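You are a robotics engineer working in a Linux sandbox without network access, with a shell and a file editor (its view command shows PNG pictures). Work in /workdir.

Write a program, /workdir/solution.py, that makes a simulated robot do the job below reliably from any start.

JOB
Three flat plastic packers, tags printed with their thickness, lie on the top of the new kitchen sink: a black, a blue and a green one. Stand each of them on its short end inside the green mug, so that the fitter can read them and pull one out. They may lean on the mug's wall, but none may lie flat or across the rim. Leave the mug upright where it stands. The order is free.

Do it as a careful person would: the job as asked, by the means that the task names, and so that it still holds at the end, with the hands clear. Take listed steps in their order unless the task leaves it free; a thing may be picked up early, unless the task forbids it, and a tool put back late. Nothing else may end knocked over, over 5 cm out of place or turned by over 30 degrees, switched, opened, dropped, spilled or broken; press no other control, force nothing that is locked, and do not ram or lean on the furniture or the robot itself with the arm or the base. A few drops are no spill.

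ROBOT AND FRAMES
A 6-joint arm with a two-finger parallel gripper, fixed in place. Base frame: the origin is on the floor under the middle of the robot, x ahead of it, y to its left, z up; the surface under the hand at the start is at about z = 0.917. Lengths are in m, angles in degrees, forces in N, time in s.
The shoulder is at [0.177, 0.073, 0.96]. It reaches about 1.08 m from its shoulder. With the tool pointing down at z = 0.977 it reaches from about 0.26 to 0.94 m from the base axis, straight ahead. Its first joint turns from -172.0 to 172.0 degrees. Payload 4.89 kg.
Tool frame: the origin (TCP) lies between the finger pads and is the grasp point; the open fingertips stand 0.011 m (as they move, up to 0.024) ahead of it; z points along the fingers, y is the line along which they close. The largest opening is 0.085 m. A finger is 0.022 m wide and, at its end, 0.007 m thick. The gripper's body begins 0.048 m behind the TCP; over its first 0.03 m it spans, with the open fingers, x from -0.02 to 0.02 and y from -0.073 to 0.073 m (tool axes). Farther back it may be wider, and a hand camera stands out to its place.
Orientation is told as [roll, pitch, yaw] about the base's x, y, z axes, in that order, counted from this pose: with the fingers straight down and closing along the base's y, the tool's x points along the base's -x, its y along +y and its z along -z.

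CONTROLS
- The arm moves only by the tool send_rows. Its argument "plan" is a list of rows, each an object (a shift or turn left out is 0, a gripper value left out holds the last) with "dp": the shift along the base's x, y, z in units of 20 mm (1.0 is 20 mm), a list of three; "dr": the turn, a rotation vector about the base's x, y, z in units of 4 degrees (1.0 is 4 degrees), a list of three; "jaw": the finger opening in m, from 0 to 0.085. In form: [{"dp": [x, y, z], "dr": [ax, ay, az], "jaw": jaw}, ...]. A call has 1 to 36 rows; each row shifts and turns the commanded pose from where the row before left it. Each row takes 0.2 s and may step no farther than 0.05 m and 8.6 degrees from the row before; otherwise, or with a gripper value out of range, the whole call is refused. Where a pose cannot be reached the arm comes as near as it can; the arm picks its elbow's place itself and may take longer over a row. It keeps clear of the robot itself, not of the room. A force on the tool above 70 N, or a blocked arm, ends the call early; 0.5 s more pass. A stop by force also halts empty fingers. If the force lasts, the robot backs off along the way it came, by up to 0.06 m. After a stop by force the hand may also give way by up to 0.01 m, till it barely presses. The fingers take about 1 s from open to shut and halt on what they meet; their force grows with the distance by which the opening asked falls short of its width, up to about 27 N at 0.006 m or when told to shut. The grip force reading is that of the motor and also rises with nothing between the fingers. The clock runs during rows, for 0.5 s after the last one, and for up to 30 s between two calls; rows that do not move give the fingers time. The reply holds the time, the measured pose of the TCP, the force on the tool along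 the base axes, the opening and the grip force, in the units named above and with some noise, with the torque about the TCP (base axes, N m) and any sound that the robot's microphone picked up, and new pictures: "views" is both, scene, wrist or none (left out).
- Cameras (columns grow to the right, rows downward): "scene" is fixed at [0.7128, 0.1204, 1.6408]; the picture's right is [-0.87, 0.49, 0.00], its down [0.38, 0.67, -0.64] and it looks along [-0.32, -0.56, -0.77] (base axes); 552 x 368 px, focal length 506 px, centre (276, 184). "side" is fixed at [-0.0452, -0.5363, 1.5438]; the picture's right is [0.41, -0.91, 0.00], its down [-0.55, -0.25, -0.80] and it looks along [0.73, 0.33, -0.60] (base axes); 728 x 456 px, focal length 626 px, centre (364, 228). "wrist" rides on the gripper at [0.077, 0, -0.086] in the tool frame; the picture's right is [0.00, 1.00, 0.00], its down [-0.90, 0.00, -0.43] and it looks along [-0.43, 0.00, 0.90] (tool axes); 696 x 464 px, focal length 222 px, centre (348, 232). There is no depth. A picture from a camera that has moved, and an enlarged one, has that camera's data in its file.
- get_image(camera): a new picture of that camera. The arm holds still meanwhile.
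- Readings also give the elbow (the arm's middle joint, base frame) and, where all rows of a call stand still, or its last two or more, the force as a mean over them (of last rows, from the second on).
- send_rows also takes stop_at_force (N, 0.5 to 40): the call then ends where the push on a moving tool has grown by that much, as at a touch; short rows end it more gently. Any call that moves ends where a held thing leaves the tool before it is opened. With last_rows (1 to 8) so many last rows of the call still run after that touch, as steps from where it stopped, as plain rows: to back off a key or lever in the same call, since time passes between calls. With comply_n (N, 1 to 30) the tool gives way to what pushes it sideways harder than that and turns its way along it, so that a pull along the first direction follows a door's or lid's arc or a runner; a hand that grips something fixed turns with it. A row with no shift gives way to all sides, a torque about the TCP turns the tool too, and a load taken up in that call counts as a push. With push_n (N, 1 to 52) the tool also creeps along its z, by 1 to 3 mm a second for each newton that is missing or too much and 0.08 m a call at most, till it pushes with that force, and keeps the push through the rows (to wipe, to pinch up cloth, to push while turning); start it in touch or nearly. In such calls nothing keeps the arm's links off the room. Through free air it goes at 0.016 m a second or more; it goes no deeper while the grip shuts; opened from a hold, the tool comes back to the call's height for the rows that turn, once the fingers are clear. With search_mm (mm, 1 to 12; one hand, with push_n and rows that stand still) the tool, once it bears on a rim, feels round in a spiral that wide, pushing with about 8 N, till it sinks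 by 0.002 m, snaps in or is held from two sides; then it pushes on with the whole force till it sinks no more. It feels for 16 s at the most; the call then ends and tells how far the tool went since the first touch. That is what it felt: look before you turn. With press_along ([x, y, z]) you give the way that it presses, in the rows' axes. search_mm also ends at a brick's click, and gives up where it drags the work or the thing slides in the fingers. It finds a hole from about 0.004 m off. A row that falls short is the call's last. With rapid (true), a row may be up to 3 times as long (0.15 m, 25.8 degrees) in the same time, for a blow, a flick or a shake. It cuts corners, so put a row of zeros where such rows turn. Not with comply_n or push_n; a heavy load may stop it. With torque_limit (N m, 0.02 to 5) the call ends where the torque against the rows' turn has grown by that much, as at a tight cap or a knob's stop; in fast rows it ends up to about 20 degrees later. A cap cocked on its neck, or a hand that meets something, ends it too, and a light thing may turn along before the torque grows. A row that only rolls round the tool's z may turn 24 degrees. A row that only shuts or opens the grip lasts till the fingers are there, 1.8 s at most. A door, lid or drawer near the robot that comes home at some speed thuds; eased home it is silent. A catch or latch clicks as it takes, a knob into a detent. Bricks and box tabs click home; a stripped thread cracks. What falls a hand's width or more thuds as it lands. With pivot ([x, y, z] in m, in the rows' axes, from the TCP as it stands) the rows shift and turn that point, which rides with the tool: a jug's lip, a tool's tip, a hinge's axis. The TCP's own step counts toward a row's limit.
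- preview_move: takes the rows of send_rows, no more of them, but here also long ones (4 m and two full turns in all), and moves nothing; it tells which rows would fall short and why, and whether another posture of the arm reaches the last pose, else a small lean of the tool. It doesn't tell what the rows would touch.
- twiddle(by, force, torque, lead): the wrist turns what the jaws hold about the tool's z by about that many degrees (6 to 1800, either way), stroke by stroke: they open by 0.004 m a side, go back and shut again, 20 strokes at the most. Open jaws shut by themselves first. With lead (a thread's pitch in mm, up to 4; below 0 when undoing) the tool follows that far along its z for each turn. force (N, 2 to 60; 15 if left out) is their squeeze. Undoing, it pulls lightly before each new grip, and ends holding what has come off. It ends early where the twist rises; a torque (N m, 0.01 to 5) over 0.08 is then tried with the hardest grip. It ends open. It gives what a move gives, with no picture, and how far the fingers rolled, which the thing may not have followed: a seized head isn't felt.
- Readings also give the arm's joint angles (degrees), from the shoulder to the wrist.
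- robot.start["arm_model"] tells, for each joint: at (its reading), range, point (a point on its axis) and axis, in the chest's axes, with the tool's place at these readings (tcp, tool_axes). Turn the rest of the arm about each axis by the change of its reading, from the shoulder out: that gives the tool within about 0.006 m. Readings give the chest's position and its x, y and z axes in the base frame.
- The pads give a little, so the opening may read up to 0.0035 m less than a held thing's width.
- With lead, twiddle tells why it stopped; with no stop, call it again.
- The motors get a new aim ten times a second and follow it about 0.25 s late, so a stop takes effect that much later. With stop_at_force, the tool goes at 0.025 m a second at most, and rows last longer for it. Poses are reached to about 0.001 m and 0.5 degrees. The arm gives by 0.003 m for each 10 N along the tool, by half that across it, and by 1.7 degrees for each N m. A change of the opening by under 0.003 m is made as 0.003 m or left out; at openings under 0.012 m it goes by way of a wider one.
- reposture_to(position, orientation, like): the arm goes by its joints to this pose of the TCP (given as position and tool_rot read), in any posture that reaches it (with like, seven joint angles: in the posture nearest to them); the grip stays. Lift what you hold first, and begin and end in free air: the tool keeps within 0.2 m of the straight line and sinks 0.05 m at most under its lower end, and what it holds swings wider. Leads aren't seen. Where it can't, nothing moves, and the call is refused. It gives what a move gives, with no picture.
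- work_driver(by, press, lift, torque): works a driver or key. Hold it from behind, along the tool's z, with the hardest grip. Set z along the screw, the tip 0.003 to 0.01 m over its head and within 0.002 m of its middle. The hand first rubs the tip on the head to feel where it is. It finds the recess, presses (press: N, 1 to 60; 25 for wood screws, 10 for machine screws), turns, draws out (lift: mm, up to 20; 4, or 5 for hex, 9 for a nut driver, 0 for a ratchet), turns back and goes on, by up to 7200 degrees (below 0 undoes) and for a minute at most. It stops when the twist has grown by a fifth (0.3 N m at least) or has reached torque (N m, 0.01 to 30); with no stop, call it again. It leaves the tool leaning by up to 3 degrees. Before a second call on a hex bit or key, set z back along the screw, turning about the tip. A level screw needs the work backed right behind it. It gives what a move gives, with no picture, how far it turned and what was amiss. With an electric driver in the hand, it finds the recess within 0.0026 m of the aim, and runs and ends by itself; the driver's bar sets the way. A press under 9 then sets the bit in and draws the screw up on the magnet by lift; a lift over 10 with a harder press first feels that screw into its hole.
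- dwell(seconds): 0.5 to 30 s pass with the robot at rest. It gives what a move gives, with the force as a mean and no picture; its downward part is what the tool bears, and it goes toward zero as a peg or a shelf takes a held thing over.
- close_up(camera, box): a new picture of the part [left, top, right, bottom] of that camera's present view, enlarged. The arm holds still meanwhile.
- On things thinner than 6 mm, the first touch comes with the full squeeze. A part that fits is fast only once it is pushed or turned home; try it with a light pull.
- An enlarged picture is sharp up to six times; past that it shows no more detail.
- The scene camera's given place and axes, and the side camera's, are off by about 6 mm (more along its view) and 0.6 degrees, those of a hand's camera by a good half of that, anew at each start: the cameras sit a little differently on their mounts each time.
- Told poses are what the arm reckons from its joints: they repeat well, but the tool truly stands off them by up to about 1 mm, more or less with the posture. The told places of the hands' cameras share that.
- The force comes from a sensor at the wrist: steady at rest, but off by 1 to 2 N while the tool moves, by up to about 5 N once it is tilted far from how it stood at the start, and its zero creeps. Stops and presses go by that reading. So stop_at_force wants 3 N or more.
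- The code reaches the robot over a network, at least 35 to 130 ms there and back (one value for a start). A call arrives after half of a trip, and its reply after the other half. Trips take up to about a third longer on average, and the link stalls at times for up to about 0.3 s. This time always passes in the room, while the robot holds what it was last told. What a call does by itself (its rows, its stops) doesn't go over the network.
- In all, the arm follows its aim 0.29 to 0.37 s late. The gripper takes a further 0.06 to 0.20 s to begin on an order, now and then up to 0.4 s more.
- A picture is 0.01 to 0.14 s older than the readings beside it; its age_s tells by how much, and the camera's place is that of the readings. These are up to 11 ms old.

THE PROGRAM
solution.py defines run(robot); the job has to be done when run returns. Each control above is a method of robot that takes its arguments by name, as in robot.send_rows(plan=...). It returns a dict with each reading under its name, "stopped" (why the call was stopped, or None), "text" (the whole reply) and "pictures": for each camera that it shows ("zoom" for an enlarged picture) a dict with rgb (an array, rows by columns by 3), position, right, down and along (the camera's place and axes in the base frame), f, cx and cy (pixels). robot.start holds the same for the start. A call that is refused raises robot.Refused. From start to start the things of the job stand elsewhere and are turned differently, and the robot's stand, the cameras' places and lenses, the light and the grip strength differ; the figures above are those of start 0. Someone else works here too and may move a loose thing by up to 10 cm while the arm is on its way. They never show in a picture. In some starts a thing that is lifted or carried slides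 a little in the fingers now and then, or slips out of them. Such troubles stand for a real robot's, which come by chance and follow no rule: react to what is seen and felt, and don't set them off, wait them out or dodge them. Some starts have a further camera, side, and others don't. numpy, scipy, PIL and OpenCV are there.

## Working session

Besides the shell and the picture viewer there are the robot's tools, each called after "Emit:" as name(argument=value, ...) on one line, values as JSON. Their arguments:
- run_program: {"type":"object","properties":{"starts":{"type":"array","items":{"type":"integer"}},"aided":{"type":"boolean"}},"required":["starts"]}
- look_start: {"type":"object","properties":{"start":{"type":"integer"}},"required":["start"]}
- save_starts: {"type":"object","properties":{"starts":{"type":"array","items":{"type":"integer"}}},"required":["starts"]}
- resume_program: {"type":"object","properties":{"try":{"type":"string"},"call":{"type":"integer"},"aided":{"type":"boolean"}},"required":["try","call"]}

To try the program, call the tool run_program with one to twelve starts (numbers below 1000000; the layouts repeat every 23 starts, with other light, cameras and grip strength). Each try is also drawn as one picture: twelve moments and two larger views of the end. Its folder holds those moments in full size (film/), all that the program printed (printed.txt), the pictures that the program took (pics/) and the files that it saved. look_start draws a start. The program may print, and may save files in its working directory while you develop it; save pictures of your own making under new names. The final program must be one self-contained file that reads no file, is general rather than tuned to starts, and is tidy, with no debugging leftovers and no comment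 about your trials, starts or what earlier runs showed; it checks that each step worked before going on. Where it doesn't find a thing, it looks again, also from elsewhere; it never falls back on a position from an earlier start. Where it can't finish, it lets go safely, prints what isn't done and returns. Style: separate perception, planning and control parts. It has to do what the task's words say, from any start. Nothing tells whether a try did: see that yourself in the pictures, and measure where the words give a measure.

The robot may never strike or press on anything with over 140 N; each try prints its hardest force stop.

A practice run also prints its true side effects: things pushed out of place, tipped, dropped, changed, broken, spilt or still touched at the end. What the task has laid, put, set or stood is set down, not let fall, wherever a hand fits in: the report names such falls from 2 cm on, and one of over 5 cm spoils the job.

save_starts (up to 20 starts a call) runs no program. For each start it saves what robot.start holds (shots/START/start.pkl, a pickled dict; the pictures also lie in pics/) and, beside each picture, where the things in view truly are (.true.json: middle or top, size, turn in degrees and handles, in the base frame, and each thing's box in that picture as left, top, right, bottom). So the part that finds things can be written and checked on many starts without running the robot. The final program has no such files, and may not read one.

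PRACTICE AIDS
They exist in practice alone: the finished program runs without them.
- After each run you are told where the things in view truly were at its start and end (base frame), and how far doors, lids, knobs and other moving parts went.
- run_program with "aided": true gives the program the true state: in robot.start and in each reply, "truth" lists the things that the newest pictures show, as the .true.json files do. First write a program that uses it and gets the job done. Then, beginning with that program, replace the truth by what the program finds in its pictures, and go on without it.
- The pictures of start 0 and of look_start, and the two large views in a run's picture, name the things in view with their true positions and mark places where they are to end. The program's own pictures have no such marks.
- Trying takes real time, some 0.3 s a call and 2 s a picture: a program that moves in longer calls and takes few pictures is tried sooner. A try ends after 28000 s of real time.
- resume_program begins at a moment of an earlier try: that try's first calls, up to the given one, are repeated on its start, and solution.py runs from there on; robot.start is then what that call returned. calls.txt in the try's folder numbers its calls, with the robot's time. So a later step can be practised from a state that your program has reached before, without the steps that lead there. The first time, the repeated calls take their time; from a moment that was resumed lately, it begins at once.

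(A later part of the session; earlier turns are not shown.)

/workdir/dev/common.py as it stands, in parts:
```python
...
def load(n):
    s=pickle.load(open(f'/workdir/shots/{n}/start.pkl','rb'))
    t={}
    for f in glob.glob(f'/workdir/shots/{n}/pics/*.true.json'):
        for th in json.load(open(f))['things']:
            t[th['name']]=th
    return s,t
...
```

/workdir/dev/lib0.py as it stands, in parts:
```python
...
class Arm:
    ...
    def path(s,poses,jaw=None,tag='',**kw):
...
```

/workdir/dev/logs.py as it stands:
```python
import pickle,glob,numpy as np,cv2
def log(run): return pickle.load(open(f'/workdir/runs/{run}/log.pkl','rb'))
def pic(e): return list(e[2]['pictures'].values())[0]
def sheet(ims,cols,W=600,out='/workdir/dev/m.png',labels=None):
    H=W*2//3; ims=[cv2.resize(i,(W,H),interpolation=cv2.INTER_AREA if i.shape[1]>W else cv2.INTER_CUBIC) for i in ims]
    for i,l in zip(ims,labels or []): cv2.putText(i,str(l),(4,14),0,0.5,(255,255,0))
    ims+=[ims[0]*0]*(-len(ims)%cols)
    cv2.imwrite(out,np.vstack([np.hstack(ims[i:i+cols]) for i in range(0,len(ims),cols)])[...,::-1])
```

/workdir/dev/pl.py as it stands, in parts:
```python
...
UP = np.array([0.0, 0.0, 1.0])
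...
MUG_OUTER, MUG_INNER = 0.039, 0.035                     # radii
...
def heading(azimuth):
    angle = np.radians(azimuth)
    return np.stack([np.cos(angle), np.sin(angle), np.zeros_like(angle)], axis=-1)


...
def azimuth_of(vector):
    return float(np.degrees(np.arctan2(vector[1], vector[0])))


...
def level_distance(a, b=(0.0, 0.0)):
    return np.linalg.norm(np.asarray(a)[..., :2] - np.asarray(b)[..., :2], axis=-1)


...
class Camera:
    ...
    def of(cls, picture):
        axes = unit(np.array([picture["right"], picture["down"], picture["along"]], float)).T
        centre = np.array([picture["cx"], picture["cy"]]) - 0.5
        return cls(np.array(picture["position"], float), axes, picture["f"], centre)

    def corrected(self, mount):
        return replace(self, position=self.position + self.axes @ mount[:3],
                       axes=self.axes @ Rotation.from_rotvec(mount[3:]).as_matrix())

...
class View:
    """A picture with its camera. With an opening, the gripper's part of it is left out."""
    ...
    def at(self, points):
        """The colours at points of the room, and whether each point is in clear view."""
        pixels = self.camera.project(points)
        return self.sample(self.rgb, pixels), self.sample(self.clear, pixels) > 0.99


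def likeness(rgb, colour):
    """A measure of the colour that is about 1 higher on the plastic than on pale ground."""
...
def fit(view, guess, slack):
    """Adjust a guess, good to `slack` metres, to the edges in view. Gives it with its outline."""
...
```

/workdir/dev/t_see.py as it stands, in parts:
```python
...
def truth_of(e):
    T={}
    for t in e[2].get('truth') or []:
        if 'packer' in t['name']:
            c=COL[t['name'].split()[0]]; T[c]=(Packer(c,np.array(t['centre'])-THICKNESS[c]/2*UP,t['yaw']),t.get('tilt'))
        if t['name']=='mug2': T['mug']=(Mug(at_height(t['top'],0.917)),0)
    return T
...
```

Emit:
run_program(starts=[0,2,4,6,12,16,17,19,21,22,1,10], aided=true)

```text
start 0: the program ran to its end; ended at 376 s after 115 calls; force stops 0; side effects: none; picture: runs/009_start0/film.png
truly, at the start (base frame, m): six millimetre packer middle [0.569, -0.427, 0.92], turned -168.0 degrees; mug2 top [0.691, -0.462, 0.924], turned 27.0 degrees; five millimetre packer middle [0.463, -0.362, 0.919], turned -40.0 degrees; four millimetre packer middle [0.565, -0.265, 0.919], turned 140.0 degrees; mug middle [0.707, -0.453, 0.964], turned 27.0 degrees
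truly, at the end (base frame, m): six millimetre packer middle [0.569, -0.427, 0.92], turned -168.0 degrees; mug2 top [0.691, -0.462, 0.924], turned 27.0 degrees; five millimetre packer middle [0.463, -0.362, 0.919], turned -40.0 degrees; four millimetre packer middle [0.629, -0.319, 0.931], turned -122.0 degrees; mug middle [0.707, -0.453, 0.964], turned 27.0 degrees
46.0 Setback (green): TEST DROP at 0.121
58.6 Setback (green): it is not where it was
76.9 Setback (green): it is not where it was
95.2 Setback (green): it is not where it was
113.6 Setback (green): it is not where it was
132.0 Setback (green): it is not where it was
150.1 Setback (green): it is not where it was
169.1 Setback (green): it is not where it was
187.2 Setback (green): it is not where it was
206.1 Setback (green): it is not where it was
224.6 Setback (green): it is not where it was
243.2 Setback (green): it is not where it was
261.9 Setback (green): it is not where it was
280.7 Setback (green): it is not where it was
299.4 Setback (green): it is not where it was
318.1 Setback (green): it is not where it was
336.7 Setback (green): it is not where it was
355.3 Setback (green): it is not where it was
373.9 Setback (green): it is not where it was
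375.9 Not seen standing in the mug: green, blue, black

start 2: the program ran to its end; ended at 259 s after 123 calls; force stops 0; side effects: packer14 was dropped, not set down; picture: runs/009_start2/film.png
truly, at the start (base frame, m): six millimetre packer middle [0.514, -0.397, 0.92], turned -30.0 degrees; mug2 top [0.681, -0.415, 0.924], turned 95.0 degrees; five millimetre packer middle [0.501, -0.264, 0.919], turned -135.0 degrees; four millimetre packer middle [0.45, -0.189, 0.919], turned -168.0 degrees; hood visor middle [0.311, -0.703, 1.557], slid to 0.0 (shut 0.0, open 0.15)
truly, at the end (base frame, m): six millimetre packer middle [0.683, -0.423, 0.972], turned 106.0 degrees; mug2 top [0.681, -0.415, 0.924], turned 94.0 degrees; five millimetre packer middle [0.727, -0.262, 0.753], turned -109.0 degrees; four millimetre packer middle [0.698, -0.425, 0.973], turned -32.0 degrees; mug middle [0.68, -0.397, 0.964], turned 94.0 degrees
truly, parts that move: hood visor slides from 0 (shut) to 150 (open) mm: 0 at the start, 0 to 0 on the way, 0 at the end
46.0 Setback (green): TEST DROP at 0.039
137.7 Setback (blue): TEST DROP at 0.072
188.7 Setback (black): TEST DROP at 0.009
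258.9 Not seen standing in the mug: blue

start 4: the program ran to its end; ended at 241 s after 129 calls; force stops 0; side effects: none; picture: runs/009_start4/film.png
truly, at the start (base frame, m): six millimetre packer middle [0.404, -0.299, 0.92], turned -126.0 degrees; mug2 top [0.621, -0.434, 0.924], turned 174.0 degrees; five millimetre packer middle [0.439, -0.371, 0.919], turned -154.0 degrees; four millimetre packer middle [0.514, -0.257, 0.919], turned 139.0 degrees; mug middle [0.603, -0.432, 0.964], turned 174.0 degrees; bar handle middle [0.785, -0.167, 1.43], turned -134.0 degrees
truly, at the end (base frame, m): six millimetre packer middle [0.617, -0.433, 0.97], turned 163.0 degrees; mug2 top [0.621, -0.434, 0.924], turned 174.0 degrees; five millimetre packer middle [0.627, -0.428, 0.97], turned -27.0 degrees; four millimetre packer middle [0.628, -0.437, 0.969], turned 150.0 degrees; mug middle [0.603, -0.432, 0.964], turned 174.0 degrees
47.6 Setback (green): TEST DROP at 0.057
130.2 Setback (blue): TEST DROP at 0.115
141.8 Setback (blue): it is not where it was
198.5 Setback (black): it is not where it was
228.6 Setback (black): TEST DROP at 0.025
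240.8 All three packers stand in the mug.

start 6: the program ran to its end; ended at 258 s after 127 calls; force stops 0; side effects: none; picture: runs/009_start6/film.png
truly, at the start (base frame, m): six millimetre packer middle [0.559, -0.445, 0.92], turned -167.0 degrees; mug2 top [0.656, -0.559, 0.924], turned 9.0 degrees; five millimetre packer middle [0.544, -0.315, 0.919], turned 12.0 degrees; four millimetre packer middle [0.408, -0.337, 0.919], turned -14.0 degrees
truly, at the end (base frame, m): six millimetre packer middle [0.648, -0.546, 0.97], turned 114.0 degrees; mug2 top [0.65, -0.553, 0.924], turned 6.0 degrees; five millimetre packer middle [0.658, -0.58, 0.974], turned 10.0 degrees; four millimetre packer middle [0.673, -0.561, 0.974], turned -160.0 degrees; mug middle [0.667, -0.551, 0.964], turned 6.0 degrees
49.5 Setback (green): TEST DROP at 0.091
142.7 Setback (blue): TEST DROP at 0.135
182.6 Setback (black): TEST DROP at 0.001
258.1 All three packers stand in the mug.

start 12: the program ran to its end; ended at 293 s after 132 calls; force stops 0; side effects: none; picture: runs/009_start12/film.png
truly, at the start (base frame, m): six millimetre packer middle [0.576, -0.452, 0.92], turned -117.0 degrees; five millimetre packer middle [0.672, -0.382, 0.919], turned -148.0 degrees; four millimetre packer middle [0.552, -0.316, 0.919], turned 59.0 degrees
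truly, at the end (base frame, m): six millimetre packer middle [0.771, -0.501, 0.971], turned 138.0 degrees; mug2 top [0.775, -0.489, 0.924], turned -114.0 degrees; five millimetre packer middle [0.975, -0.161, 0.753], turned 71.0 degrees; four millimetre packer middle [0.786, -0.495, 0.971], turned 143.0 degrees; mug middle [0.768, -0.506, 0.964], turned -114.0 degrees
51.2 Setback (green): TEST DROP at 0.097
76.4 Setback (blue): a fingertip came down on something
171.3 Setback (blue): TEST DROP at 0.035
224.6 Setback (black): TEST DROP at 0.025
293.1 Not seen standing in the mug: blue

start 16: the program ran to its end; ended at 180 s after 88 calls; force stops 0; side effects: none; picture: runs/009_start16/film.png
truly, at the start (base frame, m): six millimetre packer middle [0.615, -0.288, 0.92], turned -92.0 degrees; mug2 top [0.644, -0.447, 0.924], turned 83.0 degrees; five millimetre packer middle [0.581, -0.199, 0.919], turned -139.0 degrees; four millimetre packer middle [0.472, -0.27, 0.919], turned 134.0 degrees
truly, at the end (base frame, m): six millimetre packer middle [0.643, -0.449, 0.971], turned 162.0 degrees; mug2 top [0.644, -0.447, 0.924], turned 83.0 degrees; five millimetre packer middle [0.648, -0.458, 0.971], turned -27.0 degrees; four millimetre packer middle [0.657, -0.454, 0.971], turned -25.0 degrees; mug middle [0.647, -0.43, 0.964], turned 83.0 degrees
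24.9 Setback (green): it is not where it was
73.5 Setback (green): TEST DROP at 0.022
118.9 Setback (blue): TEST DROP at 0.005
167.4 Setback (black): TEST DROP at 0.002
180.1 All three packers stand in the mug.

start 17: the program ran to its end; ended at 229 s after 109 calls; force stops 0; side effects: none; picture: runs/009_start17/film.png
truly, at the start (base frame, m): six millimetre packer middle [0.541, -0.479, 0.92], turned 114.0 degrees; mug2 top [0.643, -0.583, 0.924], turned 61.0 degrees; five millimetre packer middle [0.462, -0.39, 0.919], turned -148.0 degrees; four millimetre packer middle [0.487, -0.298, 0.919], turned 140.0 degrees
truly, at the end (base frame, m): six millimetre packer middle [0.64, -0.581, 0.97], turned -51.0 degrees; mug2 top [0.643, -0.584, 0.924], turned 63.0 degrees; five millimetre packer middle [0.651, -0.583, 0.969], turned -61.0 degrees; four millimetre packer middle [0.649, -0.59, 0.969], turned 114.0 degrees; mug middle [0.652, -0.568, 0.964], turned 63.0 degrees
48.7 Setback (green): TEST DROP at 0.014
68.9 Setback (blue): it is not where it was
112.4 Setback (blue): TEST DROP at 0.030
165.4 Setback (black): TEST DROP at 0.029
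228.5 All three packers stand in the mug.

start 19: the program ran to its end; ended at 346 s after 155 calls; force stops 0; side effects: none; picture: runs/009_start19/film.png
truly, at the start (base frame, m): six millimetre packer middle [0.615, -0.306, 0.92], turned -34.0 degrees; mug2 top [0.74, -0.423, 0.924], turned 125.0 degrees; five millimetre packer middle [0.605, -0.451, 0.919], turned -171.0 degrees; four millimetre packer middle [0.527, -0.358, 0.919], turned 62.0 degrees; mug middle [0.729, -0.408, 0.964], turned 125.0 degrees
truly, at the end (base frame, m): six millimetre packer middle [0.749, -0.43, 0.972], turned 152.0 degrees; mug2 top [0.74, -0.423, 0.924], turned 125.0 degrees; five millimetre packer middle [0.72, -0.414, 0.973], turned 150.0 degrees; four millimetre packer middle [0.763, -0.435, 0.974], turned 151.0 degrees; mug middle [0.729, -0.408, 0.964], turned 125.0 degrees
23.7 Setback (green): it is not where it was
53.8 Setback (green): TEST DROP at 0.066
158.5 Setback (blue): TEST DROP at 0.026
212.4 Setback (black): TEST DROP at 0.033
345.9 All three packers stand in the mug.

start 21: the program ran to its end; ended at 391 s after 186 calls; force stops 0; side effects: none; picture: runs/009_start21/film.png
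truly, at the start (base frame, m): six millimetre packer middle [0.655, -0.346, 0.92], turned 61.0 degrees; mug2 top [0.683, -0.503, 0.924], turned -119.0 degrees; five millimetre packer middle [0.499, -0.411, 0.919], turned 136.0 degrees; four millimetre packer middle [0.483, -0.231, 0.919], turned -100.0 degrees; mug middle [0.674, -0.519, 0.964], turned -119.0 degrees
truly, at the end (base frame, m): six millimetre packer middle [0.615, -0.564, 0.931], turned -95.0 degrees; mug2 top [0.683, -0.503, 0.924], turned -119.0 degrees; five millimetre packer middle [0.693, -0.434, 0.919], turned 1.0 degrees; four millimetre packer middle [0.699, -0.515, 0.973], turned 139.0 degrees; mug middle [0.674, -0.519, 0.964], turned -119.0 degrees
29.4 Setback (green): it is not where it was
60.5 Setback (green): TEST DROP at 0.135
155.6 Setback (blue): TEST DROP at 0.085
195.2 Setback (black): TEST DROP at 0.054
205.2 Setback (blue): the hand can't get at it
217.8 Setback (blue): the hand can't get at it
232.6 Setback (blue): the hand can't get at it
246.7 Setback (blue): the hand can't get at it
261.1 Setback (blue): the hand can't get at it
275.2 Setback (blue): the hand can't get at it
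288.2 Setback (blue): the hand can't get at it
302.1 Setback (blue): the hand can't get at it
314.9 Setback (blue): the hand can't get at it
328.6 Setback (blue): the hand can't get at it
342.6 Setback (blue): the hand can't get at it
356.3 Setback (blue): the hand can't get at it
371.4 Setback (blue): the hand can't get at it
385.4 Setback (blue): the hand can't get at it
391.1 Not seen standing in the mug: blue, black

start 22: the program ran to its end; ended at 372 s after 172 calls; force stops 0; side effects: none; picture: runs/009_start22/film.png
truly, at the start (base frame, m): six millimetre packer middle [0.57, -0.532, 0.92], turned 158.0 degrees; mug2 top [0.702, -0.489, 0.924], turned -67.0 degrees; five millimetre packer middle [0.414, -0.346, 0.919], turned 137.0 degrees; four millimetre packer middle [0.486, -0.271, 0.919], turned -178.0 degrees
truly, at the end (base frame, m): six millimetre packer middle [0.703, -0.492, 0.972], turned -35.0 degrees; mug2 top [0.702, -0.489, 0.924], turned -67.0 degrees; five millimetre packer middle [0.712, -0.496, 0.972], turned 145.0 degrees; four millimetre packer middle [0.719, -0.501, 0.973], turned -35.0 degrees; mug middle [0.708, -0.506, 0.964], turned -67.0 degrees
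24.5 Setback (green): it is not where it was
57.6 Setback (green): TEST DROP at 0.095
72.5 Setback (green): it is not where it was
149.0 Setback (blue): TEST DROP at 0.095
196.0 Setback (black): TEST DROP at 0.120
215.7 Setback (black): the arm fell short
226.0 Setback (black): the arm fell short
295.8 Setback (black): it is not where it was
371.6 All three packers stand in the mug.

start 1: the program ran to its end; ended at 388 s after 184 calls; force stops 0; side effects: none; picture: runs/009_start1/film.png
truly, at the start (base frame, m): six millimetre packer middle [0.552, -0.522, 0.92], turned -124.0 degrees; mug2 top [0.663, -0.43, 0.924], turned -23.0 degrees; five millimetre packer middle [0.46, -0.358, 0.919], turned -36.0 degrees; four millimetre packer middle [0.518, -0.297, 0.919], turned 137.0 degrees
truly, at the end (base frame, m): six millimetre packer middle [0.766, 0.01, 0.754], turned -93.0 degrees; mug2 top [0.663, -0.43, 0.924], turned -23.0 degrees; five millimetre packer middle [0.678, -0.442, 0.973], turned 144.0 degrees; four millimetre packer middle [0.671, -0.439, 0.972], turned 144.0 degrees; mug middle [0.679, -0.438, 0.964], turned -23.0 degrees
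28.8 Setback (green): it is not where it was
63.7 Setback (green): TEST DROP at 0.037
113.1 Setback (blue): TEST DROP at 0.066
320.0 Setback (black): TEST DROP at 0.062
387.9 All three packers stand in the mug.

start 10: the program ran to its end; ended at 482 s after 226 calls; force stops 0; side effects: none; picture: runs/009_start10/film.png
truly, at the start (base frame, m): six millimetre packer middle [0.665, -0.472, 0.92], turned 169.0 degrees; mug2 top [0.633, -0.589, 0.924], turned 124.0 degrees; five millimetre packer middle [0.523, -0.429, 0.919], turned 30.0 degrees; four millimetre packer middle [0.417, -0.365, 0.919], turned -34.0 degrees
truly, at the end (base frame, m): six millimetre packer middle [0.641, -0.597, 0.972], turned -37.0 degrees; mug2 top [0.633, -0.589, 0.924], turned 124.0 degrees; five millimetre packer middle [0.575, -0.575, 0.929], turned 110.0 degrees; four millimetre packer middle [0.648, -0.601, 0.973], turned -37.0 degrees; mug middle [0.623, -0.574, 0.964], turned 124.0 degrees
41.5 Setback (green): stopped in row 6: the held thing left the tool; the commanded pose is now the measured one
68.9 Setback (green): it slipped out of the fingers
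119.0 Setback (green): TEST DROP at 0.125
150.5 Setback (green): stopped in row 7: the held thing left the tool; the commanded pose is now the measured one
213.7 Setback (blue): TEST DROP at 0.079
357.7 Setback (black): TEST DROP at 0.125
482.3 Not seen standing in the mug: blue
```

```bash
cd /workdir && cat > dev/t_x.py <<'E'
import sys,re; sys.path.insert(0,'/workdir/dev')
from t_see import *
ims=[];lab=[]
for r in ('009_start0','009_start21','009_start10','009_start2','009_start1','009_start6'):
    L=log(r)
    ov=[i for i,e in enumerate(L) if 'overview' in e[0]]; mg=[i for i,e in enumerate(L) if 'seen_in_mug' in e[0] or 'look_again' in e[0]]
    for i in (ov[-1],mg[-1]): ims.append(pic(L[i])['rgb']); lab.append('%s %d'%(r,i))
sheet(ims,4,W=500,labels=lab)
E
python3 dev/t_x.py; for s in 22 6; do echo == $s; awk '/TEST DROP/{n++} n>=3' runs/009_start$s/log.txt | cut -c1-230 | head -32; done
```

```text
== 22
>>> Setback (black): TEST DROP at 0.120
102 recover dwell 0 197.3 [0.5725, -0.4206, 1.1293] [0.2, -52.4, -34.9] F [-1.0, -2.1, 1.1] w 0.0197 0.1  
103 account_for_missing/overview/look_from/_take2 send_ 9 199.8 [0.3989, -0.3384, 1.1088] [0.1, -20.0, -26.7] F [-0.2, -1.5, 0.7] w 0.0852 0.1  
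104 account_for_missing/overview/look_from/look picture 30
      SEE mug[ 0.7011 -0.4891] e0.9; blue:LOST; black[ 0.6381 -0.4564]151.8 e53.1
105 account_for_missing/look_into_mug/look_from/_take2 send_ 12 204.7 [0.6446, -0.4493, 1.1069] [-0.2, -49.8, -34.7] F [-0.5, -1.8, 0.7] w 0.0852 0.0  
106 account_for_missing/look_into_mug/look_from/look picture 31
      SEE mug[ 0.7004 -0.4878] e2.0; blue:LOST; black(old)[ 0.6381 -0.4564]151.8 e53.1
107 account_for_missing/look_into_mug/seen_in_mug picture 32
      SEE mug[ 0.7004 -0.4877] e2.1
108 pick/_take2 send_ 33 215.7 [0.5973, -0.4383, 1.0013] [0.4, 34.5, 152.2] F [-0.3, -13.5, 49.2] w 0.0449 4.0  
>>> Setback (black): the arm fell short
109 recover dwell 0 216.8 [0.5973, -0.4383, 1.0013] [0.4, 34.5, 152.2] F [-0.4, -13.5, 49.3] w 0.0449 3.7  
110 account_for_missing/overview/look_from/_take2 send_ 36 226.0 [0.3498, -0.2803, 1.0535] [-0.1, -5.0, -75.6] F [-0.5, -0.5, -0.4] w 0.0852 0.0  
>>> Setback (black): the arm fell short
111 recover dwell 0 227.2 [0.3498, -0.2803, 1.0534] [-0.1, -5.0, -75.6] F [-0.3, -0.6, -0.4] w 0.0852 0.1  
112 account_for_missing/overview/look_from/_take2 send_ 9 229.7 [0.3982, -0.3387, 1.1072] [-0.3, -20.1, -26.1] F [-0.5, -1.5, 0.8] w 0.0852 0.1  
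113 account_for_missing/overview/look_from/look picture 33
      SEE mug[ 0.7004 -0.4877] e2.1; blue[ 0.642  -0.4469]79.6 e1.0; black(old)[ 0.6381 -0.4564]151.8 e73.2
114 pick/_take2 send_ 36 240.6 [0.6301, -0.3892, 0.9878] [0.2, 35.0, 79.5] F [-1.6, 0.1, 0.2] w 0.0384 0.0  
115 pick/_take2 send_ 3 241.9 [0.6503, -0.4036, 0.9769] [0.2, 35.0, 79.5] F [-1.0, -0.3, 0.6] w 0.0384 0.1  
116 pick/look_again/look picture 34
      SEE mug[ 0.7017 -0.4883] e0.8; blue[ 0.6415 -0.4468]79.5 e0.5; black(old)[ 0.6381 -0.4564]151.8 e73.2
117 pick send_ 2 244.0 [0.6492, -0.404, 0.9674] [-0.4, 34.9, 79.7] F [-0.4, 0.1, 0.5] w 0.0384 0.0  
118 pick send_ 8 246.3 [0.6491, -0.4035, 0.9471] [0.1, 35.0, 80.0] F [-0.8, -0.1, 0.5] w 0.0384 0.0  
119 pick/look_again/look picture 35
      SEE mug[ 0.7017 -0.4883] e0.8; blue[ 0.6414 -0.4468]79.4 e0.5; black(old)[ 0.6381 -0.4564]151.8 e73.2
120 pick send_ 13 250.3 [0.649, -0.4032, 0.9416] [0.1, 35.0, 79.5] F [-1.1, -0.5, 1.3] w 0.0384 0.4 stopped in row 10: the force on the tool changed by as much as was asked; the commanded pose now lies on the row's line, as far al
121 pick dwell 0 251.4 [0.649, -0.4033, 0.9416] [0.1, 35.0, 79.5] F [-1.3, -0.4, 0.9] w 0.0384 0.0  
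122 pick send_ 2 252.5 [0.6498, -0.4031, 0.9427] [0.2, 35.0, 79.5] F [-1.0, -0.1, 0.3] w 0.0384 0.1  
123 pick send_ 1 254.6 [0.6498, -0.4031, 0.9427] [0.1, 35.0, 79.5] F [-1.1, -0.4, 0.4] w 0.0281 37.8  
124 pick dwell 0 255.8 [0.6498, -0.4031, 0.9427] [0.1, 35.0, 79.5] F [-0.8, -0.5, 0.3] w 0.0281 37.8  
== 6
>>> Setback (black): TEST DROP at 0.001
92 recover dwell 0 183.7 [0.6351, -0.5417, 1.1249] [0.2, -55.7, -40.5] F [1.3, 3.0, 3.3] w 0.02 0.0  
93 account_for_missing/overview/look_from/_take2 send_ 20 188.5 [0.4389, -0.2855, 1.1075] [-0.3, -19.7, -52.3] F [0.4, 0.9, 1.5] w 0.0848 0.1  
94 account_for_missing/overview/look_from/look picture 26
      SEE mug[ 0.6535 -0.5607] e0.9; blue[ 0.6356 -0.4752]1.0 e2.7; black:LOST
95 account_for_missing/look_into_mug/look_from/_take2 send_ 13 192.8 [0.6015, -0.5151, 1.1069] [0.0, -50.0, -40.4] F [0.4, 3.3, 3.4] w 0.0848 0.1  
96 account_for_missing/look_into_mug/look_from/look picture 27
      SEE mug[ 0.6532 -0.56  ] e0.8; blue[ 0.6344 -0.4735]1.0 e0.6; black:LOST
97 account_for_missing/look_into_mug/seen_in_mug picture 28
      SEE mug[ 0.6532 -0.56  ] e0.8
98 pick/_take2 send_ 29 202.3 [0.5909, -0.4728, 0.978] [0.1, 34.7, -179.1] F [2.7, 0.3, 1.9] w 0.038 0.1  
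99 pick/look_again/look picture 29
      SEE mug[ 0.6539 -0.5609] e0.9; blue[ 0.6344 -0.4737]0.8 e0.7
100 pick send_ 2 203.6 [0.5901, -0.4742, 0.967] [-0.1, 35.2, -179.1] F [3.2, 0.9, 2.2] w 0.038 0.0  
101 pick send_ 8 205.9 [0.59, -0.4748, 0.9472] [-0.1, 35.2, -179.1] F [2.6, 0.7, 1.7] w 0.038 0.0  
102 pick/look_again/look picture 30
      SEE mug[ 0.6539 -0.5609] e0.9; blue[ 0.6344 -0.4738]0.7 e0.8
103 pick send_ 13 208.5 [0.5904, -0.4748, 0.942] [0.1, 34.7, -179.0] F [2.7, 1.2, 2.5] w 0.038 0.0 stopped in row 10: the force on the tool changed by as much as was asked; the commanded pose now lies on the row's line, as far alo
104 pick dwell 0 209.6 [0.5904, -0.4748, 0.942] [0.1, 34.7, -179.0] F [2.6, 0.9, 1.9] w 0.038 0.1  
105 pick send_ 2 210.7 [0.5899, -0.474, 0.9431] [0.0, 35.2, -179.1] F [2.6, 0.3, 1.7] w 0.038 0.0  
106 pick send_ 1 212.7 [0.5899, -0.474, 0.9431] [0.0, 35.2, -179.1] F [2.9, 0.7, 1.8] w 0.0281 32.0  
107 pick dwell 0 213.8 [0.5899, -0.474, 0.9431] [0.0, 35.2, -179.1] F [2.7, 0.1, 1.9] w 0.0281 32.4  
108 pick send_ 5 215.6 [0.5901, -0.4737, 0.9678] [0.0, 35.2, -179.1] F [2.5, 0.8, 0.8] w 0.0281 32.4  
109 pick/check_hold picture 31
      HOLD  [20.8 -0.8 45.6] 56.0 sk-0.4 err [-0.7  0.8  1.1] tilt 0 vs 1.2
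110 carry/_take2 send_ 35 223.5 [0.4815, -0.3472, 1.0351] [-0.1, -56.3, -40.4] F [0.8, 3.2, 3.9] w 0.0281 32.7  
111 carry/check_hold picture 32
      SEE mug(old)[ 0.6539 -0.5609] e0.9
      HOLD  [20.8 -0.9 45.6] 55.9 sk-0.6 err [-0.9 -0.4  1.5] tilt 91 vs 90.4
112 carry/_take2 send_ 15 227.6 [0.6356, -0.5445, 1.1243] [-0.2, -55.6, -40.3] F [1.0, 3.5, 3.6] w 0.0281 32.5  
113 carry/check_hold picture 33
      SEE mug[ 0.6535 -0.5603] e0.5
```

View /workdir/dev/m.png

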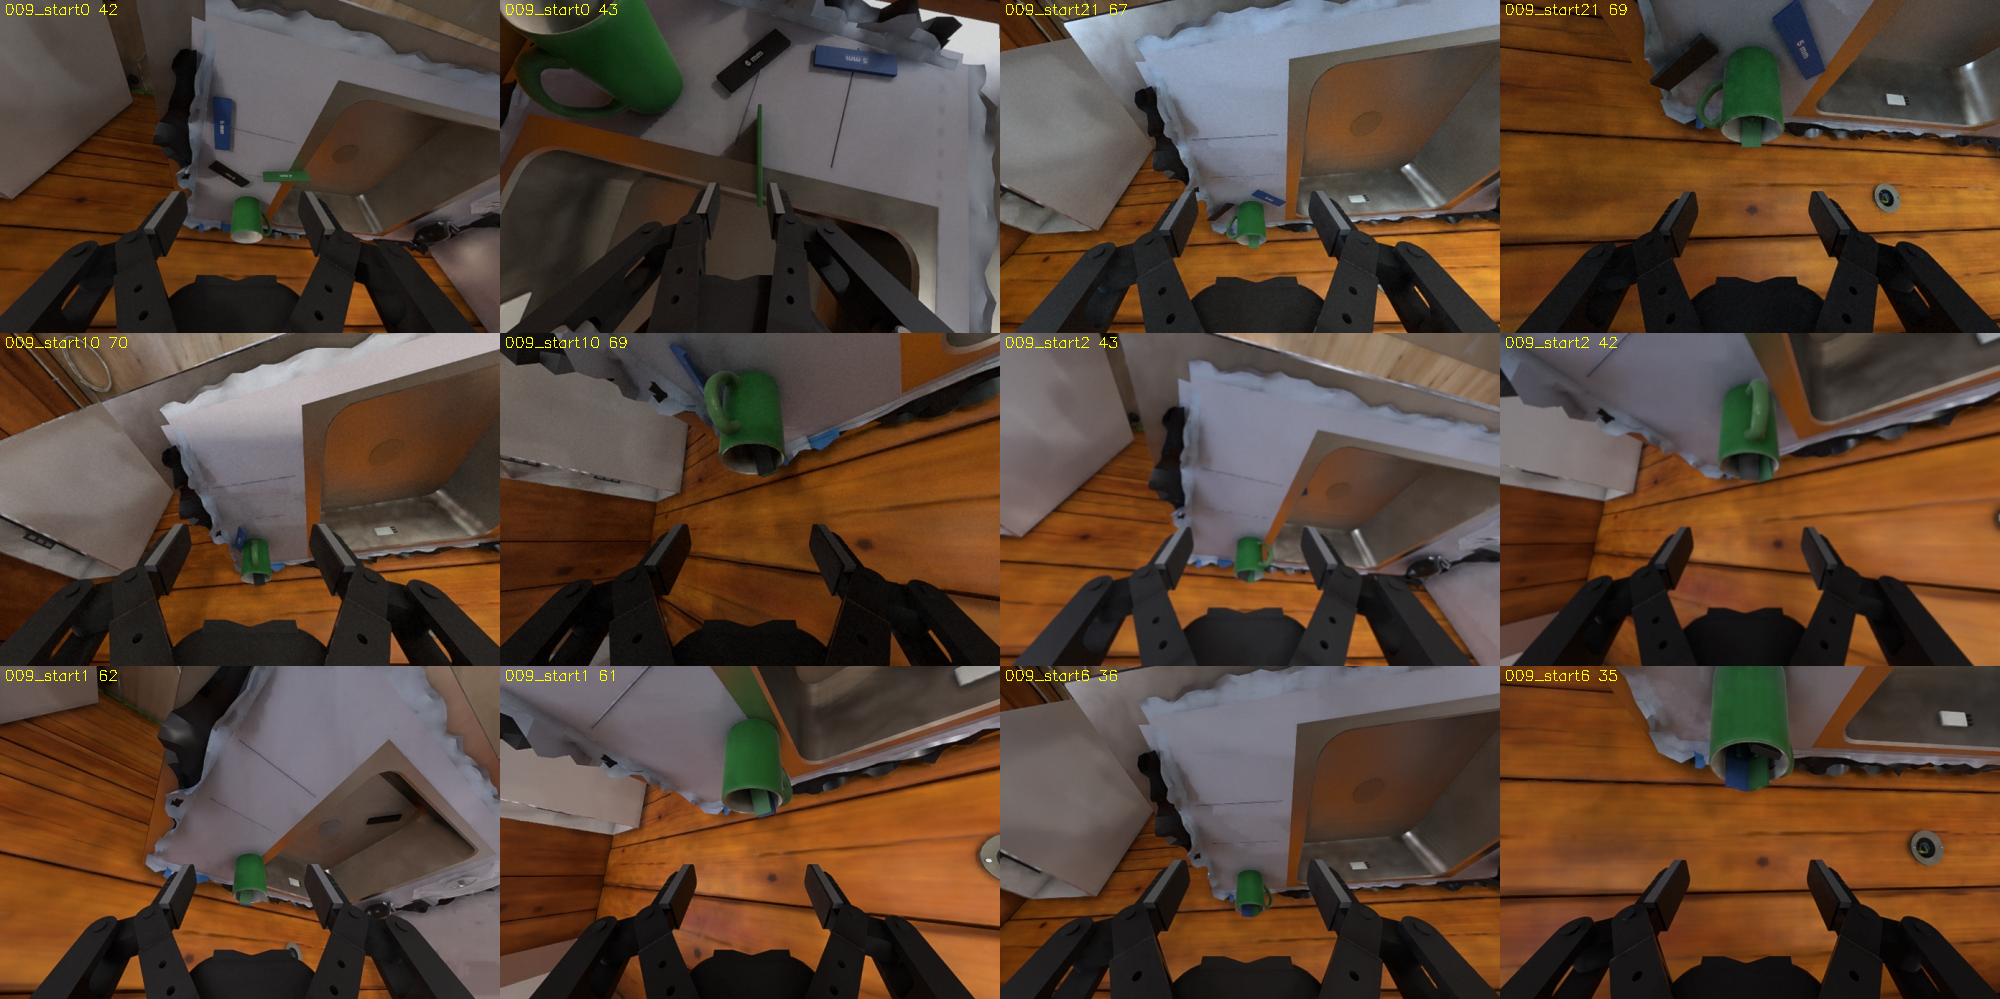

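```bash
cd /workdir && grep -h "six mill" -A12 runs/009_start22/pics/*.json 2>/dev/null | head -5; cat > dev/t_x.py <<'E'
import sys,re; sys.path.insert(0,'/workdir/dev')
from t_see import *
np.set_printoptions(suppress=True,linewidth=220)
L=log('009_start22'); print([t for t in L[30][2]['truth'] if 'six' in t['name']])
D=[]
for r in sorted(os.listdir('/workdir/runs')):
    if r[:3] not in ('006','007','008','009'): continue
    L=log(r); m=pickle.load(open(f'/workdir/runs/{r}/mount.pkl','rb')); T={}
    # where each packer is: use the next truth that lists it
    TT=[truth_of(e) for e in L]
    for k,e in enumerate(L):
        T.update(TT[k])
        if not e[0].endswith('seen_in_mug'): continue
        v=View(pic(e),Camera.of(pic(e)).corrected(m),0.085); mug=fit(v,T['mug'][0],0.005)[0]
        b=TT[k].get('black'); inside=b is not None and level_distance(b[0].centre,mug.centre)<0.035
        D.append((r,k,e[0],pic(e),m,mug,inside))
pickle.dump(D,open('dev/inmug.pkl','wb')); print(len(D),sum(d[-1] for d in D))
E
python3 dev/t_x.py; cat > dev/t_z.py <<'E'
import sys,re; sys.path.insert(0,'/workdir/dev')
from t_see import *
D=pickle.load(open('dev/inmug.pkl','rb')); R=[]
for r,k,tag,p,m,mug,inside in D:
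    view=View(p,Camera.of(p).corrected(m),0.085)
    turns = np.arange(-75.0, 76.0, 5.0); hd=heading(azimuth_of(mug.centre - view.camera.position) + turns)
    rgb, clear = view.at(mug.centre + (MUG_INNER - 0.003)*hd[:, None] + np.outer(np.linspace(0.078, 0.090, 5), UP))
    strips = ndimage.uniform_filter1d(rgb.mean(1), 3, axis=0) + 1; pal=strips[strips.min(1).argmax()]; strips*=200/pal
    col=(likeness(strips,'green')>0.5)|(likeness(strips,'blue')>0.85)
    rim=view.at(mug.centre + (MUG_INNER)*hd[:, None] + np.outer(np.linspace(0.082, 0.096, 12), UP))[0]
    rim=(rim/pal).min(-1).max(1)
    f=lambda x,n=7:ndimage.maximum_filter1d(x+9*col,n)[3:-3].min()
    R.append((inside,'stand' in tag,f(strips.mean(1)/200+9*(np.abs(turns)>=45)),f(rim),f(rim/rim.max()),f(rim/np.percentile(rim,80)),r,k))
for sel,name in (((True,True),'stood'),((True,False),'fell'),((False,True),'no/stand'),((False,False),'no/look')):
    X=[x for x in R if x[:2]==sel]; print(name,len(X))
    for j in range(2,6): print('   ',np.sort([x[j] for x in X])[::(-1 if sel[0] else 1)][:16].round(2))
E
python3 dev/t_z.py
```

```text
[{'name': 'six millimetre packer', 'centre': [0.591, -0.432, 0.967], 'size': [0.1, 0.028, 0.006], 'yaw': -35.0, 'tilt': 90, 'foot_top_z': [0.917, 1.017]}]
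146 48
stood 29
    [9.65 0.69 0.66 0.64 0.64 0.63 0.62 0.62 0.62 0.6  0.59 0.58 0.58 0.58
 0.57 0.57]
    [9.14 0.4  0.36 0.33 0.3  0.27 0.27 0.26 0.26 0.25 0.25 0.25 0.25 0.24
 0.24 0.23]
    [9.27 0.57 0.48 0.44 0.44 0.43 0.43 0.43 0.42 0.42 0.41 0.4  0.4  0.4
 0.39 0.39]
    [9.37 0.64 0.54 0.5  0.5  0.48 0.47 0.47 0.47 0.47 0.47 0.47 0.46 0.45
 0.45 0.44]
fell 19
    [0.96 0.96 0.89 0.87 0.85 0.83 0.81 0.8  0.79 0.76 0.73 0.63 0.63 0.59
 0.55 0.52]
    [0.7  0.37 0.32 0.3  0.3  0.29 0.27 0.26 0.26 0.25 0.25 0.24 0.22 0.21
 0.21 0.21]
    [0.88 0.68 0.67 0.67 0.63 0.63 0.46 0.46 0.45 0.44 0.43 0.42 0.41 0.38
 0.37 0.35]
    [0.94 0.92 0.89 0.86 0.85 0.69 0.57 0.54 0.51 0.48 0.48 0.47 0.46 0.44
 0.43 0.41]
no/stand 60
    [1.   9.38 9.47 9.48 9.5  9.5  9.52 9.52 9.52 9.52 9.52 9.53 9.55 9.56
 9.56 9.57]
    [0.48 0.49 0.49 0.49 0.51 0.51 0.52 0.52 0.53 0.53 0.53 0.53 0.53 0.53
 0.54 0.56]
    [0.71 0.72 0.76 0.78 0.79 0.8  0.8  0.82 0.83 0.83 0.84 0.84 0.85 0.86
 0.86 0.87]
    [0.84 0.85 0.85 0.87 0.89 0.89 0.9  0.92 0.93 0.95 0.96 0.96 0.96 0.99
 0.99 1.  ]
no/look 38
    [0.71 0.86 0.9  0.97 0.98 0.99 1.   9.4  9.46 9.48 9.52 9.52 9.52 9.55
 9.56 9.57]
    [0.37 0.39 0.41 0.42 0.45 0.5  0.5  0.51 0.51 0.52 0.59 0.62 0.62 0.62
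 0.63 0.63]
    [0.63 0.63 0.65 0.66 0.69 0.72 0.73 0.75 0.76 0.79 0.8  0.81 0.83 0.83
 0.84 0.85]
    [0.69 0.74 0.75 0.76 0.8  0.82 0.83 0.87 0.89 0.89 0.92 0.92 0.95 0.95
 0.96 0.99]
```

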